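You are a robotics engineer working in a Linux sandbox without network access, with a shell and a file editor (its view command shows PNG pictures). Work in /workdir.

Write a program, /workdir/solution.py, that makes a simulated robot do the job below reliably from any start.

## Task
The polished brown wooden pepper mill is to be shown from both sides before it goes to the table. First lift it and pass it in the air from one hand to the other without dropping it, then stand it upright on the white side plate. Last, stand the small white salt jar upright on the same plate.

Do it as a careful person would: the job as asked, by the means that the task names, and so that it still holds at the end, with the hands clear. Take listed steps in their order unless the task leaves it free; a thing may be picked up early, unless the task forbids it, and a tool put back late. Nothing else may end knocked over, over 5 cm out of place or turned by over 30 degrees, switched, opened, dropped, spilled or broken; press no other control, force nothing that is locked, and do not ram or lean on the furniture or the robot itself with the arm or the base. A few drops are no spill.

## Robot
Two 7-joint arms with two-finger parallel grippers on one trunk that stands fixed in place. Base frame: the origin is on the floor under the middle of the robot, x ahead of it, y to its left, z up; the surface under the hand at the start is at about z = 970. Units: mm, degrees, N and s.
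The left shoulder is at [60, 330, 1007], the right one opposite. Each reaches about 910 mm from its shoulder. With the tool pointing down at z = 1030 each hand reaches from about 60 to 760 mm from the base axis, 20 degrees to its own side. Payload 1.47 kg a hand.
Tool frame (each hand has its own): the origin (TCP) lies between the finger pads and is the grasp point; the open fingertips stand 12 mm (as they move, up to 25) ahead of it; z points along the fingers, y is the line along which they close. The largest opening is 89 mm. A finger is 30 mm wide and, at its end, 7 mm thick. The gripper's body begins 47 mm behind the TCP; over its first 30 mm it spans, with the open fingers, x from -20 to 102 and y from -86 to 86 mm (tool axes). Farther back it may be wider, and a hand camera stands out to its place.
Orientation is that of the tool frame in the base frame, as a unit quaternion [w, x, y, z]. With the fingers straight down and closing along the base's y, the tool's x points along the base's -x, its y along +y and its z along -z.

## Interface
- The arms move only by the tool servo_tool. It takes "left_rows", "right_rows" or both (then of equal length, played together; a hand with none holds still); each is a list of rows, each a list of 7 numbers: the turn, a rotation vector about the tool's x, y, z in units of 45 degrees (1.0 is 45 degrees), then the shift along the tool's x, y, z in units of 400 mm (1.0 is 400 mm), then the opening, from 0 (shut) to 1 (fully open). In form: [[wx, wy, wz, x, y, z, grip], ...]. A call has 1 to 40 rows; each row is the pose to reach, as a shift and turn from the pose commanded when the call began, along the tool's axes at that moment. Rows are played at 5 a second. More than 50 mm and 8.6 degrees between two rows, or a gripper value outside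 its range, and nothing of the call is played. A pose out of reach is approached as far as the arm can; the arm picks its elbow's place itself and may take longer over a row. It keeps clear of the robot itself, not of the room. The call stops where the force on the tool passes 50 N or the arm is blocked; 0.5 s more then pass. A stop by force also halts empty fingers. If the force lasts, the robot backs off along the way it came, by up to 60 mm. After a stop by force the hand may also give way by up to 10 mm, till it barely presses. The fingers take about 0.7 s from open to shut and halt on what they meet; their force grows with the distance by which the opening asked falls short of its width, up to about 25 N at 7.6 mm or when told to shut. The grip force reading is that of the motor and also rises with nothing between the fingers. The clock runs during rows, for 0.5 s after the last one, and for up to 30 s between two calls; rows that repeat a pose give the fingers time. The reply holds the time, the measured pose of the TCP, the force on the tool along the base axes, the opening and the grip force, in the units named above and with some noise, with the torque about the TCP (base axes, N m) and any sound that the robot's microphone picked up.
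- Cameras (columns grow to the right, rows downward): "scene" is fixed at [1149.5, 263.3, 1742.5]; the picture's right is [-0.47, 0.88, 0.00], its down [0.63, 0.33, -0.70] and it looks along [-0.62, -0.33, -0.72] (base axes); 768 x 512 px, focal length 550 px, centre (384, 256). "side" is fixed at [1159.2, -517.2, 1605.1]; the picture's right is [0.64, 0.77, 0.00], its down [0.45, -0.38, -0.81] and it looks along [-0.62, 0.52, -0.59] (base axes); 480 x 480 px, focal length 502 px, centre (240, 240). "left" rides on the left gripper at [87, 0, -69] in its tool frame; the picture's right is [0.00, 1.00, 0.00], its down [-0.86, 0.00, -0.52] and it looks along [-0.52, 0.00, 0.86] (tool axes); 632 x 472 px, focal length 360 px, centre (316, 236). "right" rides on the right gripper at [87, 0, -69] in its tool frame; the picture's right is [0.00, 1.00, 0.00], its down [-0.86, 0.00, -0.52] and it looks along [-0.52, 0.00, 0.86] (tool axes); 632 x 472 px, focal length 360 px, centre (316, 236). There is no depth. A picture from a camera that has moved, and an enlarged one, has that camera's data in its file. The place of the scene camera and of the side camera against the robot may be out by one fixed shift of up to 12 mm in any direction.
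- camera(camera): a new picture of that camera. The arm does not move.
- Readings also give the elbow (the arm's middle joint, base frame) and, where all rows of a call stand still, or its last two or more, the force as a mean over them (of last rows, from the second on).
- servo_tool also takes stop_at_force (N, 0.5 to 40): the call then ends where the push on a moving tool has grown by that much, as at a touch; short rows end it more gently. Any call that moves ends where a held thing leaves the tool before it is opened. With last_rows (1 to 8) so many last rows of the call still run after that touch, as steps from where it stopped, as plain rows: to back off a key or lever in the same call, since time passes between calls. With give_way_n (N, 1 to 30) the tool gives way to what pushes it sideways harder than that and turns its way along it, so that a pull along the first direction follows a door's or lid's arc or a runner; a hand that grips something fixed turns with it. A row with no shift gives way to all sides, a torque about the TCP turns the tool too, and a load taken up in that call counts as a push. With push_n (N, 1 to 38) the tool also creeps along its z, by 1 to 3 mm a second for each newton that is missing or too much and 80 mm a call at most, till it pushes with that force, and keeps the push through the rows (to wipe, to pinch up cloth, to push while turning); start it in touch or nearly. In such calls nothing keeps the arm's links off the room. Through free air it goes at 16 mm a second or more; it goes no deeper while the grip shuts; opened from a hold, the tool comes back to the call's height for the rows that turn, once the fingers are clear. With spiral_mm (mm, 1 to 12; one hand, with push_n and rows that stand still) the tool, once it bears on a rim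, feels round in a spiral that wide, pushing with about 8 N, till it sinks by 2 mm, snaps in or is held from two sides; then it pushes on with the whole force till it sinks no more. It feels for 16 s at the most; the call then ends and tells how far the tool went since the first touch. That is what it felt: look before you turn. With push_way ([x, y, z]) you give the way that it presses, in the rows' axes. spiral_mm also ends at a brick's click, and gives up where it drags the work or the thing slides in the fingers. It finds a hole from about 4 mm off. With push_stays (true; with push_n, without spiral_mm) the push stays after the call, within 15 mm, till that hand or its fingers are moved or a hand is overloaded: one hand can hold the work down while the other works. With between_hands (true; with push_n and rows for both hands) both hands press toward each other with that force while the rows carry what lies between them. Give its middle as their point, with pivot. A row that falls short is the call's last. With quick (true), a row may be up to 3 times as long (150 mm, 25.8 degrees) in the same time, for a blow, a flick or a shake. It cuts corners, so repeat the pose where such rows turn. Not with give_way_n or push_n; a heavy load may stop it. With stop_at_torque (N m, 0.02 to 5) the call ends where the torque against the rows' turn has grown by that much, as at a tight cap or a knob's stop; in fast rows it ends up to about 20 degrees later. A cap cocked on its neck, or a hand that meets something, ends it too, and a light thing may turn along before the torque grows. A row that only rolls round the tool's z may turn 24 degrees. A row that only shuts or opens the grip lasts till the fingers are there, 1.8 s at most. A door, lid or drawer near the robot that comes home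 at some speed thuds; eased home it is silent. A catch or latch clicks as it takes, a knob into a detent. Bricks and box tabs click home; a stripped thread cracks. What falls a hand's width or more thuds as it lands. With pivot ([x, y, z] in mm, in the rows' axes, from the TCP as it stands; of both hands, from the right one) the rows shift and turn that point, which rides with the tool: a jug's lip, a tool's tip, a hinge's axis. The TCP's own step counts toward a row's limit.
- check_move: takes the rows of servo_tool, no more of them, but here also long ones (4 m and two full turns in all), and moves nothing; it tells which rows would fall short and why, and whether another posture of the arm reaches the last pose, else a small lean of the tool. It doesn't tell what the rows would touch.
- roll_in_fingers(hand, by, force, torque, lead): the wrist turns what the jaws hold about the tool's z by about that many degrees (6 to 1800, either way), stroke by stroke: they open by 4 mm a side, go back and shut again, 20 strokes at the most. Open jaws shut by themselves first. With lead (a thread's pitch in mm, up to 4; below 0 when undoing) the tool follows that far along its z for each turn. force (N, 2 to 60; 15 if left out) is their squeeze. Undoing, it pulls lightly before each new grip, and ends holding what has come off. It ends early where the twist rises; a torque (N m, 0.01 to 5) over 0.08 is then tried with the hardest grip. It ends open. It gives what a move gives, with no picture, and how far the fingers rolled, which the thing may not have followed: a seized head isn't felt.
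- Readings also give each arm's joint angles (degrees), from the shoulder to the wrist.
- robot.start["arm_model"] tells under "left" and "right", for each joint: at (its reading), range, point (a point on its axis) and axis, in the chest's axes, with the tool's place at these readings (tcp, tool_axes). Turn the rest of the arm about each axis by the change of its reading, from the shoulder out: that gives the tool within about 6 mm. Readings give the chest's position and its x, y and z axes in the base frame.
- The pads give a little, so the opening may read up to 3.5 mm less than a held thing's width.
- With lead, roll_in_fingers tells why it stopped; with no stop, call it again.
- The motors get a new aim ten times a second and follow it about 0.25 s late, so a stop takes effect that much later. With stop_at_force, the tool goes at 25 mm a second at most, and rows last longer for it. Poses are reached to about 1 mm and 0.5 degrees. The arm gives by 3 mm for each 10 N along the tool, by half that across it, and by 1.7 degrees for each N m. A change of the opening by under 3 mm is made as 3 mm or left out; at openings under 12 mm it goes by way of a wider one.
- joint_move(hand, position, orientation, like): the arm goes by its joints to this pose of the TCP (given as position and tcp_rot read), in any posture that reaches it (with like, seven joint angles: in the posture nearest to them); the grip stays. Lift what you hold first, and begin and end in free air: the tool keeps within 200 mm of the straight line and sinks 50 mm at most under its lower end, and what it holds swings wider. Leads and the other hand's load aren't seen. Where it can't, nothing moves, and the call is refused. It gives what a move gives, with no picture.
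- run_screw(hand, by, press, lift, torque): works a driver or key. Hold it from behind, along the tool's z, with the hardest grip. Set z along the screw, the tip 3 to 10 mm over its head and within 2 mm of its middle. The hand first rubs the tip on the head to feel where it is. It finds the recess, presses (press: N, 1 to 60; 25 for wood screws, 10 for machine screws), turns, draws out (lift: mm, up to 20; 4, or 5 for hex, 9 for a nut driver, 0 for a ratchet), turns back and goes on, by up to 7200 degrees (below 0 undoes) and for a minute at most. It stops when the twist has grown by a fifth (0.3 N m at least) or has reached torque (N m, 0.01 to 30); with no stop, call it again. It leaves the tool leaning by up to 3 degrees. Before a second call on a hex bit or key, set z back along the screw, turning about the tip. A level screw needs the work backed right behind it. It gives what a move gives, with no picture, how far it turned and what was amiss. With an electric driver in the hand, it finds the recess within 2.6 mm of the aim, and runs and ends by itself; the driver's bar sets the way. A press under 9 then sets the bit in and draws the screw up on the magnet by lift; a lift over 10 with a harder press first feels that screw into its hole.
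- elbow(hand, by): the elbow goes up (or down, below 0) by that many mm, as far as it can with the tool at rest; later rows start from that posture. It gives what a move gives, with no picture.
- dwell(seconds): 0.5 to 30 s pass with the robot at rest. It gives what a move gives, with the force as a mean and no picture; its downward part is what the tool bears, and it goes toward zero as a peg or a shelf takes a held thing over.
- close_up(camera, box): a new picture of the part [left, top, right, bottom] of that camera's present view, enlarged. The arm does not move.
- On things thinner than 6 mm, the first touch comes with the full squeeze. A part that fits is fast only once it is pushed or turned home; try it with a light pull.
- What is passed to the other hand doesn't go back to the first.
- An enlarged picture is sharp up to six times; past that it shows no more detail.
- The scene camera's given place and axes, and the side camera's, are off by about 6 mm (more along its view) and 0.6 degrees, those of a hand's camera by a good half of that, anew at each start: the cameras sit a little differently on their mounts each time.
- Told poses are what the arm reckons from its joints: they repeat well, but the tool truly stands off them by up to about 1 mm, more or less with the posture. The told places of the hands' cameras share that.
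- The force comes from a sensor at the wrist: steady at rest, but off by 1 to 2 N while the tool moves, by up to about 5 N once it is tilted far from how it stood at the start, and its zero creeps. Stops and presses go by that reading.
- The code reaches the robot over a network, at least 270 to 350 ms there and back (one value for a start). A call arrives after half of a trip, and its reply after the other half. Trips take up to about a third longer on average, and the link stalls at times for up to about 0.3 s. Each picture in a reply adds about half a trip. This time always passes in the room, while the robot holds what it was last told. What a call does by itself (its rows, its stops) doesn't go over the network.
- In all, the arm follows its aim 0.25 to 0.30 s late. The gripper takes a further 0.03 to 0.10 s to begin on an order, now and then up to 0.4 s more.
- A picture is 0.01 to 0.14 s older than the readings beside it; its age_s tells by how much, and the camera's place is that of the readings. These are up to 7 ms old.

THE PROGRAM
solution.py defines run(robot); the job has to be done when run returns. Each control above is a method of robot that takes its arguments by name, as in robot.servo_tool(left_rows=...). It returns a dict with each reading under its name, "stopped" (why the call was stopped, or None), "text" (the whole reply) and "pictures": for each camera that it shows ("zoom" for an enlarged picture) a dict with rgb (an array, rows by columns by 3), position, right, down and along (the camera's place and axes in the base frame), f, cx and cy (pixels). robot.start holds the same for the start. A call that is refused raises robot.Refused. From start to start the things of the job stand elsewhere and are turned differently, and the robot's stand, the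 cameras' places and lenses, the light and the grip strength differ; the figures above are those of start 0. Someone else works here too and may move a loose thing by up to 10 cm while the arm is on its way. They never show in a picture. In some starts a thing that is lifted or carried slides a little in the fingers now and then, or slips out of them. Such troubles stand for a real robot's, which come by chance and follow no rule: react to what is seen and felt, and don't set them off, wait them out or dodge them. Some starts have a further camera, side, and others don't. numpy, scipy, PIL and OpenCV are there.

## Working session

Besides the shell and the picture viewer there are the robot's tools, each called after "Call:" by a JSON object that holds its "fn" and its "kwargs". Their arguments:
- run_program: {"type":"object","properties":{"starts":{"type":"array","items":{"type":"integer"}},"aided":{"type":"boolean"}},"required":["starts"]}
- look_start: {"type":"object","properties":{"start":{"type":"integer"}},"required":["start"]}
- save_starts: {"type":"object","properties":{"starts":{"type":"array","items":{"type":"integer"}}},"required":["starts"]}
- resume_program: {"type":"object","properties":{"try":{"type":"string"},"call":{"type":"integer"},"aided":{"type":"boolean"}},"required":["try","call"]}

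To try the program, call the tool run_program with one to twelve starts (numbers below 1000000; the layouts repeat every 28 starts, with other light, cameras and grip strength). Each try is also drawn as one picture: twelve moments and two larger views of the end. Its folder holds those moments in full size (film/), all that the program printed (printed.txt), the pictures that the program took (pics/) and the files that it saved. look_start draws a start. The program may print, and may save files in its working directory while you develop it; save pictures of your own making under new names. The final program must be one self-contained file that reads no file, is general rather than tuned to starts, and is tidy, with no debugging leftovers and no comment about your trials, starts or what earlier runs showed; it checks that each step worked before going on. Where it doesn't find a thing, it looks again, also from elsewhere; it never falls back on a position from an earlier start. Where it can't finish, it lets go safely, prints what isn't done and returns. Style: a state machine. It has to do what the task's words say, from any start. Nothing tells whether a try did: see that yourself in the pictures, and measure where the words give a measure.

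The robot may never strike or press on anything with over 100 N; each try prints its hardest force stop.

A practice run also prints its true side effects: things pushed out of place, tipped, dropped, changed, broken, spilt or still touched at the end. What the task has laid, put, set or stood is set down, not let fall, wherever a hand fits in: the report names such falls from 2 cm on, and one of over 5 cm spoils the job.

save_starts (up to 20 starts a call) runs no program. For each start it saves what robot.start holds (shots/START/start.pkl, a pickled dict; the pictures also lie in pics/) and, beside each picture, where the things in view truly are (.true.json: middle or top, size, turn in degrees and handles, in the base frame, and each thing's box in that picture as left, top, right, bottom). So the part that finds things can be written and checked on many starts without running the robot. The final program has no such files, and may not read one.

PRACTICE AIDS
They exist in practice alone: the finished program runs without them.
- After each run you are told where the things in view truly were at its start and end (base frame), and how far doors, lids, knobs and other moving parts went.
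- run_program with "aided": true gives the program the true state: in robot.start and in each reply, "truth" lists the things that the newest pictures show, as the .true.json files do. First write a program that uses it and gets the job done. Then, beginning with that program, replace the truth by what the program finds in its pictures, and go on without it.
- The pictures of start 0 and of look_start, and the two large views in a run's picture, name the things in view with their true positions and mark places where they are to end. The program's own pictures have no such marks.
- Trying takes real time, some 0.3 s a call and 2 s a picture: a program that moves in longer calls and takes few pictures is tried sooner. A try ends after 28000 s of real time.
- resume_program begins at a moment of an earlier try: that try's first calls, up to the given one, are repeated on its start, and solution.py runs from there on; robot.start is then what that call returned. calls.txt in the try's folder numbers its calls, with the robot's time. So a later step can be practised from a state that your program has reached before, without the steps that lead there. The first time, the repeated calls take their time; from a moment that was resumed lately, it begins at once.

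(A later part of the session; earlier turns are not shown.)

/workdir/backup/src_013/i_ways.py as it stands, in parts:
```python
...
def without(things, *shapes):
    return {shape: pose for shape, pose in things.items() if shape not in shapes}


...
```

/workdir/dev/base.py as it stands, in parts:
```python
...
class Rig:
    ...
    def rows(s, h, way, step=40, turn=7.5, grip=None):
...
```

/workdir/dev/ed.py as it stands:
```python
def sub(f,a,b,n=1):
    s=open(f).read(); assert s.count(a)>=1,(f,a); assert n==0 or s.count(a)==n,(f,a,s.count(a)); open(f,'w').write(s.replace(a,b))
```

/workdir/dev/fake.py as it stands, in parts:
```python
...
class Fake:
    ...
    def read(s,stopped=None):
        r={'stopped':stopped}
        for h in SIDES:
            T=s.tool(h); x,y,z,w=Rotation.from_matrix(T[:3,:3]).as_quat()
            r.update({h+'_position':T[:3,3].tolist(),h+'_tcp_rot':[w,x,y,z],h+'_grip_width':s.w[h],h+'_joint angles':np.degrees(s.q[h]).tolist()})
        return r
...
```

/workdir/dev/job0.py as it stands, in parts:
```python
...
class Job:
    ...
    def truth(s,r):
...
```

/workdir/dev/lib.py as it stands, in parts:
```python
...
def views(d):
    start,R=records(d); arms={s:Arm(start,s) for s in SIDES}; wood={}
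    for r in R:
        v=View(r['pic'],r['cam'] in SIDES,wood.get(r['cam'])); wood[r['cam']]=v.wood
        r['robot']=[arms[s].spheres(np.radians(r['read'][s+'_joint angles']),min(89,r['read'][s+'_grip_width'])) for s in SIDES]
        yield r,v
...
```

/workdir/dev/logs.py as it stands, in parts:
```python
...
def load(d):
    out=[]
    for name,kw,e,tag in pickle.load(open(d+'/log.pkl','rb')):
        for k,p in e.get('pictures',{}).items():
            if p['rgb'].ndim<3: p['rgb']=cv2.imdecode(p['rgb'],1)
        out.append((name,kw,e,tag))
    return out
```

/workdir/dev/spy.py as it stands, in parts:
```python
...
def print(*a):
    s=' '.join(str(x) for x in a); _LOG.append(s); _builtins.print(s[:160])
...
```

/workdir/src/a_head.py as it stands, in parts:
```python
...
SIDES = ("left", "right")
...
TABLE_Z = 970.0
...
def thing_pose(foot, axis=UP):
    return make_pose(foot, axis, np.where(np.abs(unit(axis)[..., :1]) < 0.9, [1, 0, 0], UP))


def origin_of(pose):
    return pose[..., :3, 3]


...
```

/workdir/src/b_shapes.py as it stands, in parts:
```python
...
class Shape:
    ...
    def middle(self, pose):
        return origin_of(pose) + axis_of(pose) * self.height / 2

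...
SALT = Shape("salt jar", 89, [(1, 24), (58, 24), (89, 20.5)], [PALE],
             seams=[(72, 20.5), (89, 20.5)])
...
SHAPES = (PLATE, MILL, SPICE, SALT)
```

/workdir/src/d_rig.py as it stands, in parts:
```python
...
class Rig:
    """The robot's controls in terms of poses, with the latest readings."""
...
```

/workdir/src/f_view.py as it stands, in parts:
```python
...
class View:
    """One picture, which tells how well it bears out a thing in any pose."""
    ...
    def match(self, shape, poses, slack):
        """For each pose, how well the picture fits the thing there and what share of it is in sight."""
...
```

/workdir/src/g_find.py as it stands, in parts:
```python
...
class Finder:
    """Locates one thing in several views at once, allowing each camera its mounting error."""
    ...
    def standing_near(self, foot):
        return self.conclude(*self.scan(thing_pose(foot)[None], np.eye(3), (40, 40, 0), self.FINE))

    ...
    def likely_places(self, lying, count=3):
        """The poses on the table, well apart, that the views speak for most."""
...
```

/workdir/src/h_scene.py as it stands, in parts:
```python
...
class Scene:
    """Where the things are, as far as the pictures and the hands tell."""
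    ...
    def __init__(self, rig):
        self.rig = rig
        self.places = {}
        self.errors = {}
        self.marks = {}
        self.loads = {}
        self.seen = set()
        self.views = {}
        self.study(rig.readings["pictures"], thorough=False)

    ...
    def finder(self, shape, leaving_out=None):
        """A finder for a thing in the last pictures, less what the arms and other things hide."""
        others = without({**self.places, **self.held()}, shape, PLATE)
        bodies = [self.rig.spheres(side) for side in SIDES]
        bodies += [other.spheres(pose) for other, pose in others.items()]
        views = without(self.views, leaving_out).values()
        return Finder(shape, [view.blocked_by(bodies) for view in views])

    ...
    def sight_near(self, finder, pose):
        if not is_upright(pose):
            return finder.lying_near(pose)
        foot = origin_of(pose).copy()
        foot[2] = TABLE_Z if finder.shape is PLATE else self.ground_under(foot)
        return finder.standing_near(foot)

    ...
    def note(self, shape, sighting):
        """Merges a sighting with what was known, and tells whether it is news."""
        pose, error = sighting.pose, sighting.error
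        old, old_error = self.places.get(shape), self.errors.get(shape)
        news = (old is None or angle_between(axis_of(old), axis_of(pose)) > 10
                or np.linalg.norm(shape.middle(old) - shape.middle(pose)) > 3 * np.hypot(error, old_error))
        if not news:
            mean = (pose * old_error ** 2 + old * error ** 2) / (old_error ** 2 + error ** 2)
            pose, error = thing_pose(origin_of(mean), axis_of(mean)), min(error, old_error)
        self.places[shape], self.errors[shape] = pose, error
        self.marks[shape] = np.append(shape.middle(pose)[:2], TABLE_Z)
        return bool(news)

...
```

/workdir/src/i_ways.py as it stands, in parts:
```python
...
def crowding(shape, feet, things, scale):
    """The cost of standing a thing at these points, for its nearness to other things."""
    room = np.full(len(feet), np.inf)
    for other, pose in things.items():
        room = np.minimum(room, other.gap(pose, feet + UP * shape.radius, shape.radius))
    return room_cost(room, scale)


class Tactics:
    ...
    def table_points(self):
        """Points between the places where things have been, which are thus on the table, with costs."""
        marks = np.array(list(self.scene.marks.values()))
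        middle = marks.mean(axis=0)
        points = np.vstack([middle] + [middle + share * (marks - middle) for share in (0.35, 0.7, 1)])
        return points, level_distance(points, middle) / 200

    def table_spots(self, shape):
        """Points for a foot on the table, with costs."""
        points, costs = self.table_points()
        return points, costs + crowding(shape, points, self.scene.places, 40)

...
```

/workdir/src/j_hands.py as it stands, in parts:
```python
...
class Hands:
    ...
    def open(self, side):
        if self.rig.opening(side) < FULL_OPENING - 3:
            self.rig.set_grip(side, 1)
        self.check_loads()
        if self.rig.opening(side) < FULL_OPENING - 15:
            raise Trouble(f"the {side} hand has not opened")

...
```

View /workdir/runs/015_start66/film.png

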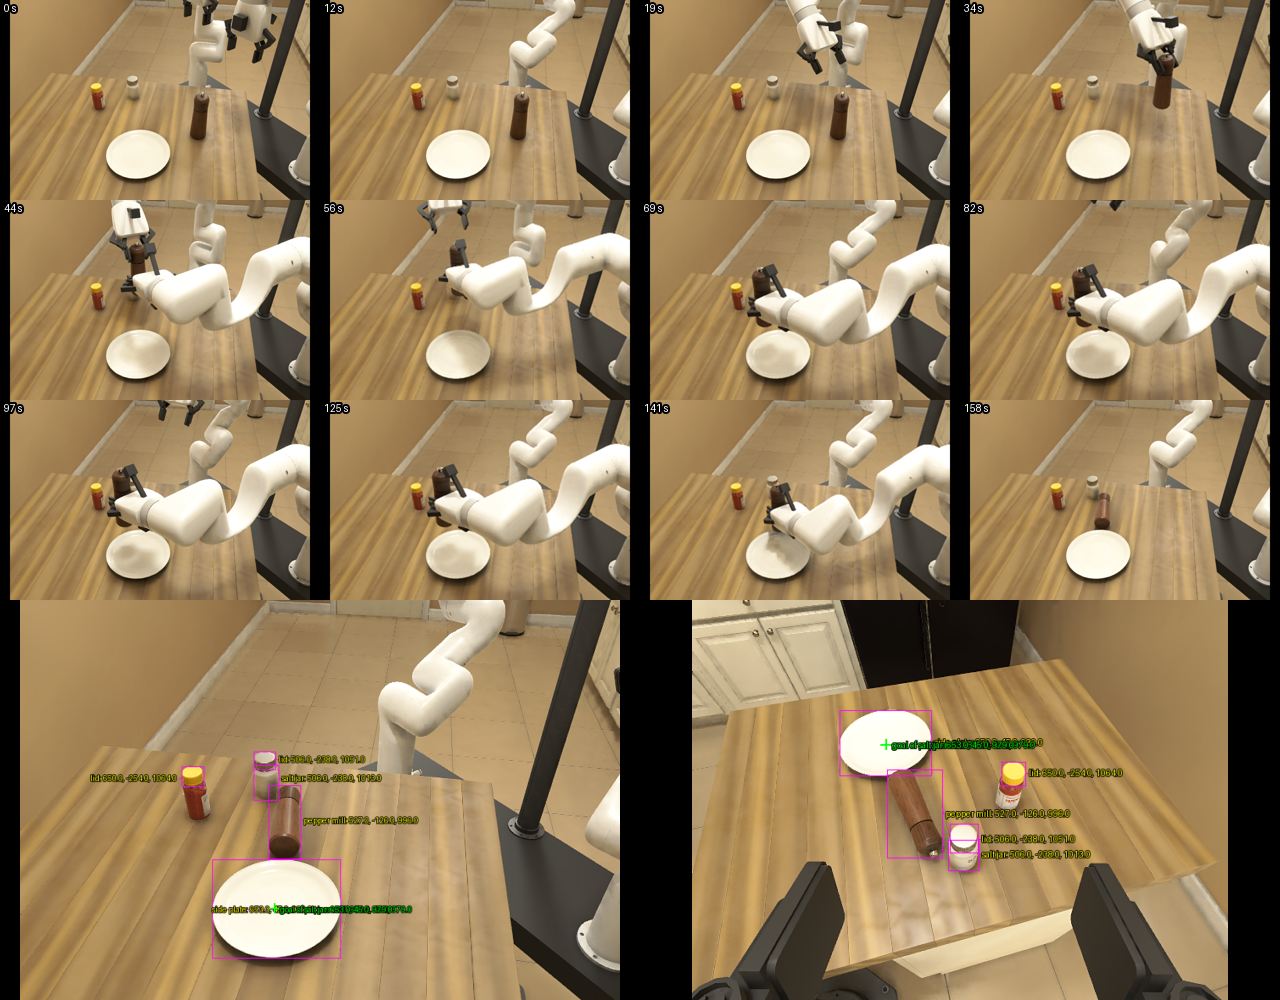

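```bash
cd /workdir && python - <<'E'
import sys; sys.path.insert(0,'dev')
from ed import sub
f='src/h_scene.py'
sub(f,"        self.marks = {}\n","        self.last_seen = {}\n")
sub(f,"""        self.places[shape], self.errors[shape] = pose, error
        self.marks[shape] = np.append(shape.middle(pose)[:2], TABLE_Z)
""","""        self.places[shape] = self.last_seen[shape] = pose
        self.errors[shape] = error
""")
f='src/i_ways.py'
sub(f,"""        marks = np.array(list(self.scene.marks.values()))
""","""        marks = np.array([[*shape.middle(pose)[:2], TABLE_Z] for shape, pose in self.scene.last_seen.items()])
""")
sub(f,"crowding(shape, points, self.scene.places, 40)","crowding(shape, points, without(self.scene.last_seen, shape), 40)")
E
cat > dev/stat.py <<'E'
import re,sys,glob,numpy as np
for d in sorted(sum([glob.glob(f'runs/{r}_*') for r in sys.argv[1:]],[])):
    try: L=open(d+'/dbg.txt').read().split('\n')
    except: continue
    st='';rows={}
    for l in L:
        if l.startswith('=='): st=l.split()[1]
        m=re.match(r'   see (\w+) .*?ev ([-\d.]+) err ([\d.]+)',l)
        if m and st in('SURVEY','APPROACH','GRASP'): rows.setdefault(m[1],[]).append((st[0],float(m[2])))
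        if 'NONE' in l: rows.setdefault('NONE',[]).append((st,l.split()[1]))
        m=re.match(r'   inhand (\w+) .*?ev ([-\d.]+) .*swing ([\d.]+) tilt ([\d.]+)',l)
        if m: rows.setdefault('ih',[]).append((m[1][0],float(m[2]),float(m[4])))
    print(d[5:],'salt',' '.join(f'{a}{b}' for a,b in rows.get('salt',[]) ),'| min mill',min(b for a,b in rows['pepper']),'| ih',' '.join(f'{a}{b}/{c}' for a,b,c in rows.get('ih',[]) if a=='s' or c>2),rows.get('NONE',''),sum('NEWS' in l for l in L))
E
mv dev/stat.py dev/evs.py; python dev/evs.py 015 014
```

```text
014_start12 salt S1.47 A1.36 A1.48 G1.48 G1.47 S1.44 A1.5 G1.49 G1.54 S0.57 | min mill 0.97 | ih s0.72/0.3 s0.2/3.3  5
014_start13 salt S0.36 A0.69 G0.99 A0.72 G0.78 G0.2 S0.81 A1.34 G0.95 G0.96 S0.84 | min mill 1.47 | ih s0.28/1.7 s0.45/0.2  5
014_start14 salt S1.18 A0.89 G0.85 G0.81 A0.81 G0.79 G0.78 S1.11 A1.21 G1.09 G1.25 S0.72 | min mill 1.44 | ih s0.72/0.4 s0.26/0.1  5
014_start15 salt A1.09 A1.2 G1.14 G1.35 S0.53 | min mill 1.01 | ih s0.75/1.3 s0.17/2.3  5
014_start16 salt G1.19 A1.36 G1.34 G1.28 S0.62 | min mill 1.41 | ih s0.73/0.2 s0.45/5.0  5
014_start17 salt S1.37 A0.65 G0.49 G0.7 S1.39 A1.53 G1.32 G1.43 S0.69 | min mill 1.58 | ih s0.66/0.1 s0.46/3.2  5
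014_start18 salt S1.45 A1.24 G0.89 G0.59 S1.49 A1.38 G1.48 G1.33 S0.79 | min mill 0.84 | ih s0.78/0.5 s0.39/4.1  5
014_start19 salt S1.09 A1.06 G1.05 G1.05 S1.13 A1.32 G1.08 G1.24 S0.57 | min mill 1.58 | ih p1.08/11.0 s0.58/2.9 s0.31/0.4  4
014_start20 salt S1.18 A1.24 G1.23 G1.17 S1.17 A1.3 G1.0 G0.59 S0.7 | min mill 1.37 | ih p1.22/10.2 s0.58/9.9 s0.44/3.0 s0.18/1.0  4
014_start21 salt A1.31 G1.13 G0.7 S1.33 A1.29 G1.26 G1.14 S0.86 | min mill 1.57 | ih s0.85/0.1 s0.27/1.1  4
014_start22 salt S0.98 A0.98 G0.98 G0.92 S1.02 A1.13 G1.08 G1.16 S0.59 | min mill 0.99 | ih p0.83/3.5 p0.63/5.1 s0.54/0.3 s0.17/0.2  5
014_start23 salt S0.86 A0.85 G0.89 G0.56 S0.98 A1.08 G0.98 G0.96 S0.94 | min mill 0.97 | ih s0.47/0.3 s0.48/3.4  4
015_start56 salt S1.01 A0.78 G0.64 G0.67 S0.96 A1.11 G1.09 G0.63 S0.63 | min mill 0.44 | ih s0.23/0.2 s0.25/0.3  4
015_start57 salt S0.6 A1.01 G1.0 G0.64 S0.62 A1.07 G0.99 G0.79 S0.7 | min mill 0.82 | ih s0.49/2.8 s0.25/0.8 [('', 'spice')] 4
015_start58 salt S0.99 A0.71 G0.51 G0.51 S1.01 A1.06 G1.0 G0.95 S0.59 | min mill 0.8 | ih s0.49/0.2 s0.43/0.8  4
015_start59 salt S0.98 A0.63 G0.54 S1.01 A1.07 G1.0 G1.16 S0.33 | min mill 1.01 | ih s0.5/0.2 s0.1/0.3 [('GRASP', 'salt')] 5
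015_start60 salt S1.05 A1.0 G1.07 G0.66 S0.92 A1.04 G0.87 G1.13 S0.39 | min mill 0.79 | ih s0.55/0.1 s0.22/0.2 [('SET_DOWN', 'salt')] 4
015_start61 salt S0.89 A0.93 G1.0 G0.98 S0.98 A1.05 G0.8 G0.62 S0.38 | min mill 1.11 | ih p0.5/3.4 p0.99/5.0 s0.4/2.6 s0.29/4.0  4
015_start62 salt S0.81 A0.5 G0.5 G0.48 S0.84 A0.91 G0.7 G1.08 S0.6 | min mill 1.03 | ih s0.05/4.7 s0.19/0.4 [('TAKE_OVER', 'spice')] 4
015_start63 salt S1.17 A0.38 G0.37 G0.38 S1.16 A1.28 G1.04 G0.99 S0.62 | min mill 0.96 | ih s0.42/0.3 s0.3/0.2  4
015_start64 salt S1.03 A0.27 G0.22 S0.93 A1.07 G0.9 G1.02 S0.7 | min mill 0.99 | ih s0.33/0.2 s0.17/3.0 [('GRASP', 'salt')] 4
015_start65 salt S0.58 A0.93 G0.96 G0.65 S0.54 A0.59 G0.65 G0.76 S0.77 | min mill 0.94 | ih s0.54/0.5 s0.31/2.9  4
015_start66 salt S0.94 A0.56 G0.53 G0.21 S0.54 | min mill 1.21 | ih  [('TAKE_OVER', 'salt')] 4
015_start67 salt  | min mill 0.95 | ih   4
```

```bash
cd /workdir && grep -E "^==|NEWS|inhand|see " runs/015_start59/dbg.txt | cut -c1-150 | sed 's/Grip(height=//; s/cost=.*flipped=False)//'; grep -E "^==|inhand|stop=stopped" runs/015_start61/dbg.txt | cut -c1-150| sed 's/Grip(height=//; s/cost=.*flipped=False)//'; cat dev/logs.py
```

```text
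   see side plate: [815.0, 38.0, 980.0] ax  ev 1.61 err 3.5 truth-diff [12.0, -2.0, -0.0] tilt 0 0.4s
   NEWS side plate
   see pepper mill: [383.0, 167.0, 1060.0] ax  ev 1.07 err 3.8 truth-diff [6.0, -3.0, 0.0] tilt 0 0.3s
   NEWS pepper mill
   see spice jar: [667.0, -150.0, 1021.0] ax  ev 0.68 err 3.2 truth-diff [9.0, -2.0, 1.0] tilt 0 0.1s
   NEWS spice jar
   see salt jar: [410.0, 2.0, 1015.0] ax  ev 1.08 err 2.8 truth-diff [6.0, -2.0, 2.0] tilt 0 0.4s
   NEWS salt jar
== SURVEY #0 t=0.0 None
   see side plate: [798.0, 40.0, 980.0] ax  ev 1.87 err 3.8 truth-diff [-5.0, -0.0, 0.0] tilt 0 0.0s
   NEWS side plate
   see pepper mill: [378.0, 169.0, 1060.0] ax  ev 1.59 err 3.4 truth-diff [1.0, -1.0, -0.0] tilt 0 0.0s
   see spice jar: [655.0, -148.0, 1021.0] ax  ev 0.80 err 3.6 truth-diff [-3.0, 0.0, 1.0] tilt 0 0.0s
   see salt jar: [402.0, 3.0, 1014.0] ax  ev 0.98 err 3.4 truth-diff [-2.0, -1.0, 2.0] tilt 0 0.0s
== CHOOSE #5 t=12.5 None
== APPROACH #5 t=12.5 ('pepper mill', 'right', 142, pitch=45, short=3, )
   see side plate: [805.0, 42.0, 980.0] ax  ev 1.27 err 5.1 truth-diff [2.0, 2.0, 0.0] tilt 0 0.0s
   see pepper mill: [380.0, 168.0, 1060.0] ax  ev 1.22 err 2.9 truth-diff [3.0, -2.0, -0.0] tilt 0 0.0s
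   see spice jar: [658.0, -146.0, 1021.0] ax  ev 0.47 err 5.2 truth-diff [0.0, 2.0, 1.0] tilt 0 0.0s
   see salt jar: [404.0, 2.0, 1015.0] ax  ev 0.63 err 3.0 truth-diff [0.0, -2.0, 2.0] tilt 0 0.0s
== GRASP #9 t=19.7 ('pepper mill', 'right', 142, pitch=45, short=3, )
   see side plate: [805.0, 42.0, 980.0] ax  ev 1.28 err 5.1 truth-diff [2.0, 2.0, 0.0] tilt 0 0.0s
   see pepper mill: [380.0, 169.0, 1060.0] ax  ev 1.31 err 2.9 truth-diff [3.0, -1.0, 0.0] tilt 0 0.0s
   see spice jar: [659.0, -147.0, 1022.0] ax  ev 0.55 err 5.2 truth-diff [1.0, 1.0, 2.0] tilt 0 0.0s
   see salt jar: [407.0, 4.0, 1014.0] ax  ev 0.54 err 4.6 truth-diff [3.0, 0.0, 1.0] tilt 0 0.0s
   see side plate: [805.0, 42.0, 980.0] ax  ev 1.29 err 5.1 truth-diff [2.0, 2.0, 0.0] tilt 0 0.0s
   see pepper mill: [380.0, 170.0, 1060.0] ax  ev 1.01 err 2.8 truth-diff [3.0, -0.0, -0.0] tilt 0 0.0s
   see spice jar: [659.0, -146.0, 1022.0] ax  ev 0.54 err 5.2 truth-diff [1.0, 2.0, 2.0] tilt 0 0.0s
   see salt jar: NONE 0.4s
== LIFT #19 t=32.6 ('pepper mill', 'right', 142, pitch=45, short=3, )
== PRESENT #20 t=35.6 ('pepper mill', 'right', 142, pitch=45, short=3, )
   see side plate: [799.0, 39.0, 980.0] ax  ev 1.78 err 3.3 truth-diff [-4.0, -1.0, -0.0] tilt 0 0.0s
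   see spice jar: [676.0, -162.0, 1021.0] ax  ev 0.40 err 14.0 truth-diff [18.0, -14.0, 1.0] tilt 0 0.0s
   see salt jar: [405.0, 3.0, 1014.0] ax  ev 0.78 err 3.1 truth-diff [1.0, -1.0, 1.0] tilt 0 0.0s
   inhand pepper mill ev 1.04 shift [0.3, 1.3, -4.5] swing 0.0 tilt 0.3 truth-diff [2.0, -2.0, -6.0] tilt 2 0.8s
== TAKE_OVER #24 t=39.2 ('pepper mill', 'right', 142, pitch=45, short=3, )
   see side plate: [798.0, 35.0, 980.0] ax  ev 1.22 err 4.0 truth-diff [-5.0, -5.0, -0.0] tilt 0 0.0s
   see spice jar: [662.0, -146.0, 1021.0] ax  ev 0.79 err 4.0 truth-diff [4.0, 2.0, 1.0] tilt 0 0.0s
   see salt jar: [409.0, 4.0, 1015.0] ax  ev 0.71 err 2.8 truth-diff [5.0, 0.0, 2.0] tilt 0 0.0s
   inhand pepper mill ev 0.97 shift [0.0, -0.0, 2.7] swing 0.0 tilt 0.3 truth-diff [2.0, -1.0, -3.0] tilt 2 0.8s
== LET_GO #30 t=52.4 ('pepper mill', 'right', 142, pitch=45, short=3, )
== CARRY #34 t=61.8 ('pepper mill', 'left', 78, pitch=18, short=3, )
   see side plate: [795.0, 32.0, 980.0] ax  ev 1.20 err 5.2 truth-diff [-8.0, -8.0, 0.0] tilt 0 0.0s
   see spice jar: [652.0, -152.0, 1021.0] ax  ev 0.64 err 4.7 truth-diff [-6.0, -4.0, 1.0] tilt 0 0.0s
   see salt jar: [402.0, -5.0, 1015.0] ax  ev 0.73 err 4.6 truth-diff [-2.0, -9.0, 2.0] tilt 0 0.0s
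   inhand pepper mill ev 0.70 shift [-0.1, 0.1, -3.2] swing 0.9 tilt 1.0 truth-diff [1.0, -0.0, -5.0] tilt 1 1.0s
== SET_DOWN #38 t=67.1 ('pepper mill', 'left', 78, pitch=18, short=3, )
   see side plate: [796.0, 32.0, 980.0] ax  ev 1.07 err 5.2 truth-diff [-7.0, -8.0, 0.0] tilt 0 0.0s
   see spice jar: [653.0, -154.0, 1021.0] ax  ev 0.58 err 4.7 truth-diff [-5.0, -6.0, 1.0] tilt 0 0.0s
   see salt jar: [400.0, -4.0, 1015.0] ax  ev 0.73 err 4.6 truth-diff [-4.0, -8.0, 2.0] tilt 0 0.0s
   inhand pepper mill ev 0.76 shift [-0.1, 0.1, -1.7] swing 0.0 tilt 0.2 truth-diff [1.0, 1.0, -8.0] tilt 1 0.9s
== SURVEY #47 t=91.5 ('pepper mill', 'left', 78, pitch=18, short=3, )
   see side plate: [799.0, 39.0, 980.0] ax  ev 1.83 err 3.8 truth-diff [-4.0, -1.0, -0.0] tilt 0 0.0s
   see pepper mill: [824.0, 16.0, 1066.0] ax  ev 1.57 err 3.8 truth-diff [-4.0, -2.0, 0.0] tilt 0 0.0s
   see spice jar: [654.0, -148.0, 1021.0] ax  ev 0.81 err 3.6 truth-diff [-4.0, -0.0, 1.0] tilt 0 0.0s
   see salt jar: [404.0, 3.0, 1015.0] ax  ev 1.01 err 3.4 truth-diff [-0.0, -1.0, 2.0] tilt 0 0.0s
== CHOOSE #51 t=95.6 ('pepper mill', 'left', 78, pitch=18, short=3, )
== APPROACH #51 t=95.6 ('salt jar', 'left', 50, pitch=35, short=4, )
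   see side plate: [796.0, 33.0, 980.0] ax  ev 1.23 err 5.2 truth-diff [-7.0, -7.0, 0.0] tilt 0 0.0s
   see pepper mill: [823.0, 12.0, 1066.0] ax  ev 1.04 err 5.2 truth-diff [-5.0, -6.0, -0.0] tilt 0 0.0s
   see spice jar: [656.0, -149.0, 1022.0] ax  ev 0.83 err 3.2 truth-diff [-2.0, -1.0, 2.0] tilt 0 0.0s
   see salt jar: [406.0, 2.0, 1014.0] ax  ev 1.07 err 3.0 truth-diff [2.0, -2.0, 2.0] tilt 0 0.0s
== GRASP #55 t=101.3 ('salt jar', 'left', 50, pitch=35, short=4, )
   see side plate: [796.0, 32.0, 980.0] ax  ev 1.22 err 5.2 truth-diff [-7.0, -8.0, 0.0] tilt 0 0.0s
   see pepper mill: [822.0, 11.0, 1066.0] ax  ev 1.05 err 5.2 truth-diff [-6.0, -7.0, -0.0] tilt 0 0.0s
   see spice jar: [650.0, -155.0, 1021.0] ax  ev 0.55 err 4.7 truth-diff [-8.0, -7.0, 1.0] tilt 0 0.0s
   see salt jar: [404.0, 5.0, 1014.0] ax  ev 1.00 err 2.8 truth-diff [-0.0, 1.0, 2.0] tilt 0 0.0s
   see side plate: [796.0, 32.0, 980.0] ax  ev 1.23 err 5.2 truth-diff [-7.0, -8.0, 0.0] tilt 0 0.0s
   see pepper mill: [823.0, 12.0, 1066.0] ax  ev 1.03 err 5.2 truth-diff [-5.0, -6.0, 0.0] tilt 0 0.0s
   see spice jar: [653.0, -152.0, 1021.0] ax  ev 0.60 err 4.7 truth-diff [-5.0, -4.0, 1.0] tilt 0 0.0s
   see salt jar: [404.0, 4.0, 1014.0] ax  ev 1.16 err 2.8 truth-diff [-0.0, -0.0, 1.0] tilt 0 0.0s
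== LIFT #65 t=114.9 ('salt jar', 'left', 50, pitch=35, short=4, )
== CARRY #66 t=118.0 ('salt jar', 'left', 50, pitch=35, short=4, )
   see side plate: [796.0, 33.0, 980.0] ax  ev 1.21 err 5.2 truth-diff [-7.0, -7.0, 0.0] tilt 0 0.0s
   see pepper mill: [827.0, 17.0, 1066.0] ax  ev 1.26 err 3.0 truth-diff [-1.0, -1.0, -0.0] tilt 0 0.0s
   see spice jar: [655.0, -147.0, 1022.0] ax  ev 0.73 err 3.0 truth-diff [-3.0, 1.0, 2.0] tilt 0 0.0s
   inhand salt jar ev 0.50 shift [0.4, -0.3, -3.7] swing 0.1 tilt 0.2 truth-diff [1.0, 1.0, -3.0] tilt 0 0.8s
== SET_DOWN #70 t=123.7 ('salt jar', 'left', 50, pitch=35, short=4, )
   see side plate: [799.0, 40.0, 980.0] ax  ev 1.30 err 2.9 truth-diff [-4.0, -0.0, -0.0] tilt 0 0.0s
   see pepper mill: [822.0, 11.0, 1066.0] ax  ev 0.94 err 5.2 truth-diff [-6.0, -7.0, 0.0] tilt 0 0.0s
   see spice jar: [653.0, -154.0, 1021.0] ax  ev 0.55 err 4.7 truth-diff [-5.0, -6.0, 1.0] tilt 0 0.0s
   inhand salt jar ev 0.10 shift [-1.6, 1.2, -2.4] swing 0.4 tilt 0.3 truth-diff [0.0, 2.0, -5.0] tilt 0 0.5s
== SURVEY #79 t=147.6 ('salt jar', 'left', 50, pitch=35, short=4, )
   see side plate: [800.0, 39.0, 980.0] ax  ev 1.82 err 3.8 truth-diff [-3.0, -1.0, 0.0] tilt 0 0.0s
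   see pepper mill: [826.0, 17.0, 1066.0] ax  ev 1.55 err 3.8 truth-diff [-2.0, -1.0, 0.0] tilt 0 0.0s
   see spice jar: [655.0, -148.0, 1022.0] ax  ev 0.77 err 3.6 truth-diff [-3.0, -0.0, 2.0] tilt 0 0.0s
   see salt jar: [757.0, 50.0, 1020.0] ax  ev 0.33 err 3.8 truth-diff [-7.0, -1.0, 1.0] tilt 0 15.5s
== CHOOSE #83 t=151.1 ('salt jar', 'left', 50, pitch=35, short=4, )
== SURVEY #0 t=0.0 None
== CHOOSE #5 t=12.0 None
== APPROACH #5 t=12.0 ('pepper mill', 'right', 142, pitch=45, short=3, )
== GRASP #9 t=18.3 ('pepper mill', 'right', 142, pitch=45, short=3, )
== LIFT #19 t=31.1 ('pepper mill', 'right', 142, pitch=45, short=3, )
== PRESENT #20 t=34.2 ('pepper mill', 'right', 142, pitch=45, short=3, )
   inhand pepper mill ev 1.08 shift [0.0, -1.3, -1.0] swing 0.0 tilt 0.2 truth-diff [-0.0, -0.0, -0.0] tilt 0 0.9s
== TAKE_OVER #24 t=37.3 ('pepper mill', 'right', 142, pitch=45, short=3, )
   inhand pepper mill ev 0.50 shift [0.0, 0.1, 3.2] swing 3.3 tilt 3.4 truth-diff [-0.0, -0.0, 2.0] tilt 0 0.9s
== LET_GO #30 t=50.9 ('pepper mill', 'right', 142, pitch=45, short=3, )
== CARRY #34 t=60.0 ('pepper mill', 'left', 78, pitch=18, short=3, )
   inhand pepper mill ev 0.99 shift [-2.0, 2.0, -2.7] swing 4.9 tilt 5.0 truth-diff [-2.0, 2.0, -0.0] tilt 4 0.9s
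== SET_DOWN #38 t=64.5 ('pepper mill', 'left', 78, pitch=18, short=3, )
  #41 servo_tool left t=79.0 p=[634.8, 172.0, 1057.8] q=[38, -1, -29, 123, 96, 34, -114] F=[-0.3, 1.4, -0.4] w=49.6 g=20.3 stop=stopped in row 21 (lef
   inhand pepper mill ev 0.86 shift [-0.8, 0.8, -1.0] swing 0.0 tilt 0.0 truth-diff [-2.0, 3.0, -1.0] tilt 1 0.8s
== SURVEY #47 t=88.3 ('pepper mill', 'left', 78, pitch=18, short=3, )
== CHOOSE #51 t=91.2 ('pepper mill', 'left', 78, pitch=18, short=3, )
== APPROACH #51 t=91.2 ('salt jar', 'left', 50, pitch=35, short=4, )
== GRASP #55 t=97.3 ('salt jar', 'left', 50, pitch=35, short=4, )
== LIFT #65 t=111.0 ('salt jar', 'left', 50, pitch=35, short=4, )
== CARRY #66 t=114.1 ('salt jar', 'left', 50, pitch=35, short=4, )
   inhand salt jar ev 0.40 shift [-1.5, 2.1, -1.2] swing 2.2 tilt 2.6 truth-diff [-1.0, 2.0, 1.0] tilt 0 0.7s
== SET_DOWN #70 t=118.6 ('salt jar', 'left', 50, pitch=35, short=4, )
  #73 servo_tool left t=132.8 p=[594.7, 234.4, 1029.8] q=[29, -4, -31, 125, 65, 45, -100] F=[0.4, 0.6, 0.1] w=47.4 g=20.8 stop=stopped in row 20 (left
   inhand salt jar ev 0.29 shift [-1.6, 2.3, -1.1] swing 4.4 tilt 4.0 truth-diff [-3.0, 5.0, -1.0] tilt 2 0.8s
== SURVEY #79 t=142.3 ('salt jar', 'left', 50, pitch=35, short=4, )
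== CHOOSE #83 t=145.1 ('salt jar', 'left', 50, pitch=35, short=4, )
import pickle,cv2,numpy as np
def load(d):
    out=[]
    for name,kw,e,tag in pickle.load(open(d+'/log.pkl','rb')):
        for k,p in e.get('pictures',{}).items():
            if p['rgb'].ndim<3: p['rgb']=cv2.imdecode(p['rgb'],1)
        out.append((name,kw,e,tag))
    return out
```

```bash
cd /workdir && cat > dev/ph.py <<'E'
"""phantom margins in the thorough surveys of logged runs"""
import sys,glob,time; sys.path.insert(0,'dev')
import logs
for p in ['a_head','c_arm','b_shapes','d_rig','e_plan','f_view','g_find','h_scene']: exec(compile(open(f'src/{p}.py').read(),p,'exec'))
class R: pass
noside='noside' in sys.argv
for d in sorted(sum([glob.glob(f'runs/{r}') for r in sys.argv[1:]],[])):
    L=logs.load(d); r=R(); r.start=L[0][2]
    if noside: r.start['pictures'].pop('side',None)
    rig=Rig(r); sc=Scene(rig); truth={}
    for name,kw,e,tag in L:
        for t in e.get('truth',[]): truth[t['name']]=t
    pics={}
    for name,kw,e,tag in L[-5:]:
        if name=='camera' and kw['camera'] in rig.cameras: pics[kw['camera']]=e['pictures'][kw['camera']]
    rig.readings.update(L[-1][2])
    for k,pic in pics.items(): sc.views[k]=View(pic,k in SIDES,sc.views[k].wood)
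    for sh in SHAPES:
        if sh.name in truth: t=truth[sh.name]; sc.places[sh]=thing_pose([*t['centre'][:2],t['foot_top_z'][0]])
    f=sc.finder(SALT); again=sc.sight_near(f,sc.places[SALT]); out=[]
    per=[round(float(Finder(SALT,[v]).standing_near(origin_of(sc.places[SALT])).evidence),2) for v in f.views]
    for lying in (False,True):
        out.append([(round(float(s.evidence),2),int(np.linalg.norm(SALT.middle(s.pose)-SALT.middle(sc.places[SALT])))) for s in (sc.sight_near(f,p) for p in f.likely_places(lying))])
    print(d[5:],f'{again.evidence:.2f}',per,*out,flush=True)
E
export OMP_NUM_THREADS=1 OPENBLAS_NUM_THREADS=1; (python dev/ph.py '015_start5*' '015_start6[0-5]' > /tmp/a.txt 2>&1 & python dev/ph.py '014_*' noside > /tmp/b.txt 2>&1; wait); cat /tmp/a.txt /tmp/b.txt
```

```text
015_start56 0.58 [0.17, 0.23, 0.23] [(0.23, 758), (0.56, 1), (0.06, 657)] [(0.23, 83), (0.22, 84), (0.22, 95)]
015_start57 0.65 [0.31, 0.23, 0.14] [(0.65, 7), (0.11, 532), (0.11, 539)] [(0.46, 75), (0.3, 554), (0.15, 546)]
015_start58 0.59 [0.12, 0.29, 0.2] [(0.59, 2), (0.19, 456), (0.17, 79)] [(0.31, 86), (0.23, 77), (0.22, 476)]
015_start59 0.31 [0.0, 0.21, 0.2] [(0.27, 237), (0.34, 7), (-0.05, 650)] [(0.35, 762), (0.33, 742), (0.2, 92)]
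015_start60 0.41 [0.03, 0.21, 0.22] [(0.43, 5), (0.11, 230), (0.01, 74)] [(0.09, 33), (0.12, 598), (0.14, 101)]
015_start61 0.48 [0.25, 0.13, 0.2] [(0.2, 338), (0.48, 5), (0.0, 61)] [(0.16, 84), (0.14, 92), (0.13, 272)]
015_start62 0.54 [0.16, 0.15, 0.26] [(0.59, 4), (0.1, 615), (0.01, 72)] [(0.27, 66), (0.15, 103), (0.17, 82)]
015_start63 0.62 [0.21, 0.21, 0.21] [(0.66, 2), (0.0, 211), (0.36, 6)] [(0.62, 94), (0.46, 98), (0.28, 80)]
015_start64 0.71 [0.26, 0.22, 0.25] [(0.75, 4), (0.2, 51), (0.05, 246)] [(0.26, 38), (0.24, 79), (0.17, 749)]
015_start65 0.83 [0.33, 0.21, 0.31] [(0.74, 4), (0.01, 73), (0.08, 569)] [(0.21, 91), (0.23, 33), (0.35, 94)]
014_start12 0.55 [0.13, 0.27, 0.26] [(0.55, 8), (0.02, 800), (0.03, 332)] [(0.32, 46), (0.22, 68), (0.25, 42)]
014_start13 0.63 [0.19, 0.19, 0.28] [(0.61, 1), (0.05, 420), (0.0, 67)] [(0.27, 62), (0.18, 86), (-0.0, 636)]
014_start14 0.49 [0.12, 0.18, 0.23] [(0.48, 6), (0.04, 732), (0.0, 73)] [(0.19, 33), (0.26, 91), (0.24, 113)]
014_start15 0.37 [0.0, 0.23, 0.21] [(0.42, 2), (0.12, 73), (0.07, 464)] [(0.33, 95), (0.17, 95), (0.18, 385)]
014_start16 0.52 [0.17, 0.18, 0.25] [(0.55, 4), (0.17, 82), (0.0, 713)] [(0.09, 92), (0.37, 271), (0.28, 333)]
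014_start17 0.54 [0.22, 0.18, 0.19] [(0.44, 4), (0.11, 323), (0.03, 745)] [(0.2, 99), (0.36, 88), (0.15, 94)]
014_start18 0.76 [0.33, 0.23, 0.22] [(0.7, 1), (0.14, 64), (0.14, 64)] [(0.52, 80), (0.31, 107), (0.17, 94)]
014_start19 0.42 [0.0, 0.16, 0.27] [(0.41, 6), (0.1, 334), (0.0, 930)] [(0.3, 91), (0.33, 70), (0.28, 100)]
014_start20 0.65 [0.18, 0.27, 0.22] [(0.61, 5), (0.16, 20), (0.0, 520)] [(0.22, 89), (0.18, 94), (0.2, 104)]
014_start21 0.67 [0.19, 0.21, 0.29] [(0.69, 5), (0.22, 177), (0.01, 613)] [(0.42, 83), (0.34, 33), (0.1, 94)]
014_start22 0.62 [0.0, 0.28, 0.37] [(0.58, 5), (0.0, 67), (-0.05, 641)] [(0.32, 35), (0.33, 96), (0.26, 78)]
014_start23 0.89 [0.37, 0.25, 0.32] [(0.86, 3), (0.03, 157), (0.04, 66)] [(0.32, 36), (0.26, 86), (0.2, 82)]
```

```bash
cd /workdir && for d in runs/012_* runs/013_*; do grep -h "ax \[" $d/dbg.txt | awk -v d=$d '{print d, $0}' | cut -c1-170 | uniq | head -5; done; sed -n 1,140p runs/013_start11/dbg.txt | grep -A12 "FAULT drop" | cut -c1-200
```

```text
runs/012_start10    see pepper mill: [497.0, 67.0, 1000.0] ax [-0.31, 0.95, -0.0] ev 1.11 err 3.3 truth-diff [-4.0, -3.0, 4.0] tilt 92 11.6s
runs/012_start10    see pepper mill: [500.0, 68.0, 997.0] ax [-0.31, 0.95, -0.0] ev 1.29 err 2.9 truth-diff [-1.0, -2.0, 1.0] tilt 92 1.2s
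runs/012_start10    see pepper mill: [498.0, 75.0, 998.0] ax [-0.31, 0.95, -0.0] ev 1.21 err 2.8 truth-diff [-3.0, 5.0, 2.0] tilt 92 1.5s
runs/012_start10    see pepper mill: [499.0, 72.0, 998.0] ax [-0.31, 0.95, -0.0] ev 1.02 err 2.7 truth-diff [-2.0, 2.0, 2.0] tilt 92 1.5s
runs/012_start11    see salt jar: [424.0, 111.0, 997.0] ax [-1.0, 0.02, -0.03] ev 0.87 err 3.3 truth-diff [-1.0, 1.0, 3.0] tilt 90 14.9s
runs/012_start11    see salt jar: [419.0, 112.0, 997.0] ax [-1.0, 0.02, 0.0] ev 1.03 err 2.8 truth-diff [-6.0, 2.0, 3.0] tilt 90 1.0s
runs/012_start11    see salt jar: [417.0, 111.0, 997.0] ax [-1.0, 0.02, -0.0] ev 1.14 err 2.7 truth-diff [-8.0, 1.0, 3.0] tilt 90 1.6s
runs/012_start11    see salt jar: [424.0, 110.0, 996.0] ax [-1.0, 0.02, 0.07] ev 0.82 err 2.7 truth-diff [-1.0, 0.0, 2.0] tilt 90 1.1s
runs/012_start2    see pepper mill: [603.0, -355.0, 998.0] ax [0.67, -0.74, -0.0] ev 1.46 err 3.3 truth-diff [-4.0, 0.0, 2.0] tilt 92 16.1s
runs/012_start2    see pepper mill: [601.0, -353.0, 999.0] ax [0.67, -0.74, -0.0] ev 1.49 err 3.3 truth-diff [-6.0, 2.0, 3.0] tilt 92 1.7s
runs/012_start2    see pepper mill: [602.0, -352.0, 996.0] ax [0.67, -0.74, -0.0] ev 1.57 err 3.3 truth-diff [-5.0, 3.0, 0.0] tilt 92 2.0s
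runs/012_start2    see pepper mill: [602.0, -354.0, 998.0] ax [0.67, -0.74, -0.0] ev 1.49 err 3.3 truth-diff [-5.0, 1.0, 2.0] tilt 92 1.8s
runs/012_start2    see pepper mill: [601.0, -352.0, 998.0] ax [0.67, -0.74, -0.0] ev 1.51 err 3.3 truth-diff [-6.0, 3.0, 2.0] tilt 92 1.7s
runs/012_start3    see pepper mill: [527.0, 50.0, 999.0] ax [-0.98, 0.21, -0.0] ev 1.48 err 3.3 truth-diff [-4.0, 0.0, 3.0] tilt 92 15.9s
runs/012_start3    see pepper mill: [528.0, 51.0, 996.0] ax [-0.98, 0.21, -0.0] ev 1.60 err 2.9 truth-diff [-3.0, 1.0, -0.0] tilt 92 1.7s
runs/012_start3    see pepper mill: [526.0, 50.0, 997.0] ax [-0.98, 0.21, -0.0] ev 1.48 err 2.8 truth-diff [-5.0, 0.0, 1.0] tilt 92 1.6s
runs/012_start3    see pepper mill: [524.0, 51.0, 997.0] ax [-0.98, 0.21, -0.0] ev 1.27 err 2.7 truth-diff [-7.0, 1.0, 1.0] tilt 92 1.9s
runs/012_start4    see pepper mill: [733.0, -22.0, 1004.0] ax [0.82, -0.55, -0.14] ev 1.21 err 3.3 truth-diff [3.0, 0.0, -4.0] tilt 103 16.4s
runs/012_start4    see pepper mill: [730.0, -20.0, 1004.0] ax [0.82, -0.55, -0.14] ev 1.30 err 3.3 truth-diff [0.0, 2.0, -4.0] tilt 103 1.7s
runs/012_start4    see pepper mill: [732.0, -22.0, 1004.0] ax [0.82, -0.55, -0.14] ev 1.28 err 3.3 truth-diff [2.0, -0.0, -4.0] tilt 103 1.7s
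runs/012_start4    see pepper mill: [732.0, -22.0, 1005.0] ax [0.82, -0.55, -0.14] ev 1.29 err 3.3 truth-diff [2.0, -0.0, -3.0] tilt 103 2.0s
runs/012_start4    see pepper mill: [733.0, -22.0, 1004.0] ax [0.82, -0.55, -0.14] ev 1.29 err 3.3 truth-diff [3.0, -0.0, -4.0] tilt 103 1.7s
runs/012_start8    see salt jar: [483.0, -100.0, 996.0] ax [0.69, 0.73, -0.0] ev 1.04 err 3.3 truth-diff [1.0, -1.0, 2.0] tilt 90 25.2s
runs/012_start8    see salt jar: [483.0, -102.0, 997.0] ax [0.69, 0.73, -0.0] ev 1.13 err 3.3 truth-diff [1.0, -3.0, 3.0] tilt 90 1.4s
runs/012_start8    see salt jar: [483.0, -102.0, 996.0] ax [0.69, 0.73, -0.0] ev 1.13 err 3.3 truth-diff [1.0, -3.0, 2.0] tilt 90 1.7s
runs/012_start8    see salt jar: [483.0, -101.0, 995.0] ax [0.69, 0.73, -0.0] ev 1.11 err 3.3 truth-diff [1.0, -2.0, 1.0] tilt 90 1.6s
runs/012_start8    see salt jar: [483.0, -101.0, 995.0] ax [0.69, 0.73, -0.0] ev 1.10 err 3.3 truth-diff [1.0, -2.0, 1.0] tilt 90 1.9s
runs/013_start1    see pepper mill: [394.0, -53.0, 998.0] ax [0.98, 0.21, 0.0] ev 1.26 err 3.2 truth-diff [5.0, -6.0, 2.0] tilt 92 14.7s
runs/013_start1    see pepper mill: [396.0, -50.0, 998.0] ax [0.98, 0.21, -0.0] ev 1.37 err 2.8 truth-diff [7.0, -3.0, 2.0] tilt 92 1.7s
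runs/013_start1    see pepper mill: [396.0, -48.0, 999.0] ax [0.98, 0.21, -0.0] ev 1.31 err 2.8 truth-diff [7.0, -1.0, 3.0] tilt 92 1.8s
runs/013_start1    see pepper mill: [394.0, -49.0, 999.0] ax [0.98, 0.21, -0.0] ev 1.15 err 2.8 truth-diff [5.0, -2.0, 3.0] tilt 92 1.8s
runs/013_start10    see pepper mill: [649.0, -2.0, 1004.0] ax [0.83, 0.54, -0.14] ev 1.26 err 3.3 truth-diff [-1.0, -5.0, -4.0] tilt 97 13.4s
runs/013_start10    see pepper mill: [649.0, -2.0, 1006.0] ax [0.83, 0.54, -0.14] ev 1.61 err 2.8 truth-diff [-1.0, -5.0, -2.0] tilt 97 1.2s
runs/013_start10    see pepper mill: [649.0, -1.0, 1007.0] ax [0.83, 0.54, -0.14] ev 1.62 err 2.8 truth-diff [-1.0, -4.0, -1.0] tilt 97 1.2s
runs/013_start10    see pepper mill: [654.0, 3.0, 1004.0] ax [0.84, 0.54, -0.12] ev 0.86 err 2.8 truth-diff [4.0, -0.0, -4.0] tilt 97 1.2s
runs/013_start11    see salt jar: [671.0, 155.0, 998.0] ax [0.97, 0.25, -0.02] ev 0.35 err 3.6 truth-diff [2.0, -1.0, -2.0] tilt 90 14.0s
runs/013_start11    see salt jar: [672.0, 156.0, 1000.0] ax [0.97, 0.25, -0.01] ev 0.37 err 3.6 truth-diff [3.0, -0.0, -0.0] tilt 90 19.8s
runs/013_start11    see salt jar: [671.0, 157.0, 998.0] ax [0.96, 0.27, -0.03] ev 0.36 err 3.6 truth-diff [2.0, 1.0, -2.0] tilt 90 19.4s
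runs/013_start11    see salt jar: [671.0, 156.0, 999.0] ax [0.96, 0.28, -0.04] ev 0.36 err 3.6 truth-diff [2.0, 0.0, -1.0] tilt 90 18.3s
runs/013_start11    see salt jar: [671.0, 156.0, 999.0] ax [0.96, 0.27, -0.04] ev 0.35 err 3.6 truth-diff [2.0, 0.0, -1.0] tilt 90 16.7s
runs/013_start2    see pepper mill: [565.0, -386.0, 999.0] ax [0.67, -0.74, -0.0] ev 1.44 err 3.3 truth-diff [-5.0, 0.0, 3.0] tilt 92 16.6s
runs/013_start2    see pepper mill: [571.0, -388.0, 997.0] ax [0.67, -0.74, -0.0] ev 1.51 err 2.9 truth-diff [1.0, -2.0, 1.0] tilt 92 1.7s
runs/013_start2    see pepper mill: [569.0, -385.0, 999.0] ax [0.67, -0.74, -0.0] ev 1.43 err 2.9 truth-diff [-1.0, 1.0, 3.0] tilt 92 1.8s
runs/013_start2    see pepper mill: [568.0, -386.0, 998.0] ax [0.67, -0.74, -0.02] ev 1.28 err 2.8 truth-diff [-2.0, -0.0, 2.0] tilt 92 1.7s
runs/013_start3    see pepper mill: [574.0, -88.0, 999.0] ax [-0.6, -0.8, -0.0] ev 1.52 err 3.3 truth-diff [-5.0, -2.0, 3.0] tilt 92 18.1s
runs/013_start3    see pepper mill: [569.0, -96.0, 998.0] ax [-0.6, -0.8, -0.0] ev 1.16 err 3.4 truth-diff [-10.0, -10.0, 2.0] tilt 92 1.9s
runs/013_start3    see pepper mill: [568.0, -93.0, 999.0] ax [-0.6, -0.8, -0.0] ev 1.07 err 3.4 truth-diff [-11.0, -7.0, 3.0] tilt 92 2.2s
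runs/013_start3    see pepper mill: [568.0, -92.0, 998.0] ax [-0.55, -0.83, 0.0] ev 1.03 err 3.3 truth-diff [-11.0, -6.0, 2.0] tilt 92 2.5s
runs/013_start4    see pepper mill: [749.0, -16.0, 1003.0] ax [0.87, -0.48, -0.14] ev 1.30 err 3.3 truth-diff [1.0, 2.0, -4.0] tilt 102 15.8s
runs/013_start4    see pepper mill: [749.0, -17.0, 1004.0] ax [0.87, -0.48, -0.14] ev 1.31 err 3.3 truth-diff [1.0, 1.0, -3.0] tilt 102 1.8s
runs/013_start4    see pepper mill: [749.0, -17.0, 1003.0] ax [0.87, -0.48, -0.14] ev 1.34 err 3.3 truth-diff [1.0, 1.0, -4.0] tilt 102 1.5s
runs/013_start4    see pepper mill: [749.0, -17.0, 1003.0] ax [0.87, -0.48, -0.14] ev 1.37 err 3.3 truth-diff [1.0, 1.0, -4.0] tilt 102 1.6s
runs/013_start4    see pepper mill: [748.0, -17.0, 1003.0] ax [0.87, -0.48, -0.14] ev 1.38 err 3.3 truth-diff [0.0, 1.0, -4.0] tilt 102 2.0s
runs/013_start7    see salt jar: [618.0, 79.0, 998.0] ax [-0.75, 0.66, -0.05] ev 1.19 err 3.4 truth-diff [-2.0, -2.0, 4.0] tilt 90 31.1s
runs/013_start7    see salt jar: [617.0, 85.0, 995.0] ax [-0.79, 0.61, -0.02] ev 1.20 err 2.8 truth-diff [-3.0, 4.0, 1.0] tilt 90 2.0s
runs/013_start7    see salt jar: [616.0, 85.0, 995.0] ax [-0.77, 0.64, -0.01] ev 1.20 err 2.8 truth-diff [-4.0, 4.0, 1.0] tilt 90 2.1s
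runs/013_start7    see salt jar: [625.0, 82.0, 995.0] ax [-0.82, 0.55, 0.13] ev 1.27 err 4.8 truth-diff [5.0, 1.0, 1.0] tilt 90 1.8s
runs/013_start7    see salt jar: [618.0, 85.0, 994.0] ax [-0.77, 0.63, -0.01] ev 1.32 err 2.8 truth-diff [-2.0, 4.0, 0.0] tilt 90 2.2s
runs/013_start8    see salt jar: [412.0, -190.0, 996.0] ax [-0.6, -0.8, -0.01] ev 0.95 err 3.3 truth-diff [-2.0, -5.0, 2.0] tilt 90 25.3s
runs/013_start8    see salt jar: [409.0, -192.0, 994.0] ax [-0.6, -0.8, 0.0] ev 1.08 err 2.8 truth-diff [-5.0, -7.0, 0.0] tilt 90 2.3s
runs/013_start8    see salt jar: [409.0, -190.0, 996.0] ax [-0.6, -0.8, 0.0] ev 1.00 err 2.8 truth-diff [-5.0, -5.0, 2.0] tilt 90 2.3s
runs/013_start8    see salt jar: [410.0, -189.0, 996.0] ax [-0.63, -0.78, 0.01] ev 1.08 err 2.8 truth-diff [-4.0, -4.0, 2.0] tilt 90 1.9s
   FAULT drop CARRY salt
  #67 servo_tool left t=123.6 p=[582.6, 163.3, 1255.3] q=[30, -7, -26, 97, 48, 66, -73] F=[0.1, 0.2, -0.3] w=0.0 g=19.0 stop=None ['heard: thud']
Trouble in CARRY: the salt jar has slipped out of the fingers
== RECOVER #67 t=123.6 ('salt jar', 'left', Grip(height=50, pitch=35, short=4, cost=0.3, flipped=False))
  #68 dwell left t=126.5 p=[582.6, 163.2, 1255.4] q=[30, -7, -26, 97, 48, 66, -73] F=[0.2, 0.3, -0.2] w=0.0 g=18.3 stop=None 
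  #68 dwell right t=126.5 p=[340.7, -330.9, 1370.3] q=[15, -62, -16, 122, 16, 60, -30] F=[-0.1, 0.0, 0.9] w=88.4 g=0.1 stop=None 
  #69 servo_tool left t=128.5 p=[582.6, 163.2, 1255.4] q=[30, -7, -26, 97, 48, 66, -73] F=[0.1, 0.2, -0.2] w=88.8 g=0.1 stop=None 
  #70 servo_tool left t=131.0 p=[553.3, 225.9, 1304.8] q=[27, -10, -31, 91, 46, 78, -72] F=[0.3, 0.3, -0.3] w=88.8 g=0.1 stop=None 
== SURVEY #70 t=131.0 ('salt jar', 'left', Grip(height=50, pitch=35, short=4, cost=0.3, flipped=False))
   plan left of 1: cost 0.4 az -30 at [340.0, 330.0, 1370.0] 0.0s
  #71 servo_tool left t=133.6 p=[339.7, 330.1, 1368.8] q=[1, -59, -13, 122, 29, 65, -40] F=[0.3, 0.6, -0.2] w=88.8 g=0.2 stop=None 
   see side plate: [690.0, 149.0, 980.0] ax  ev 1.84 err 3.6 truth-diff [-1.0, 1.0, -0.0] tilt 0 0.0s
   see pepper mill: [711.0, 120.0, 1066.0] ax  ev 1.35 err 3.6 truth-diff [2.0, 3.0, 0.0] tilt 0 0.0s
```

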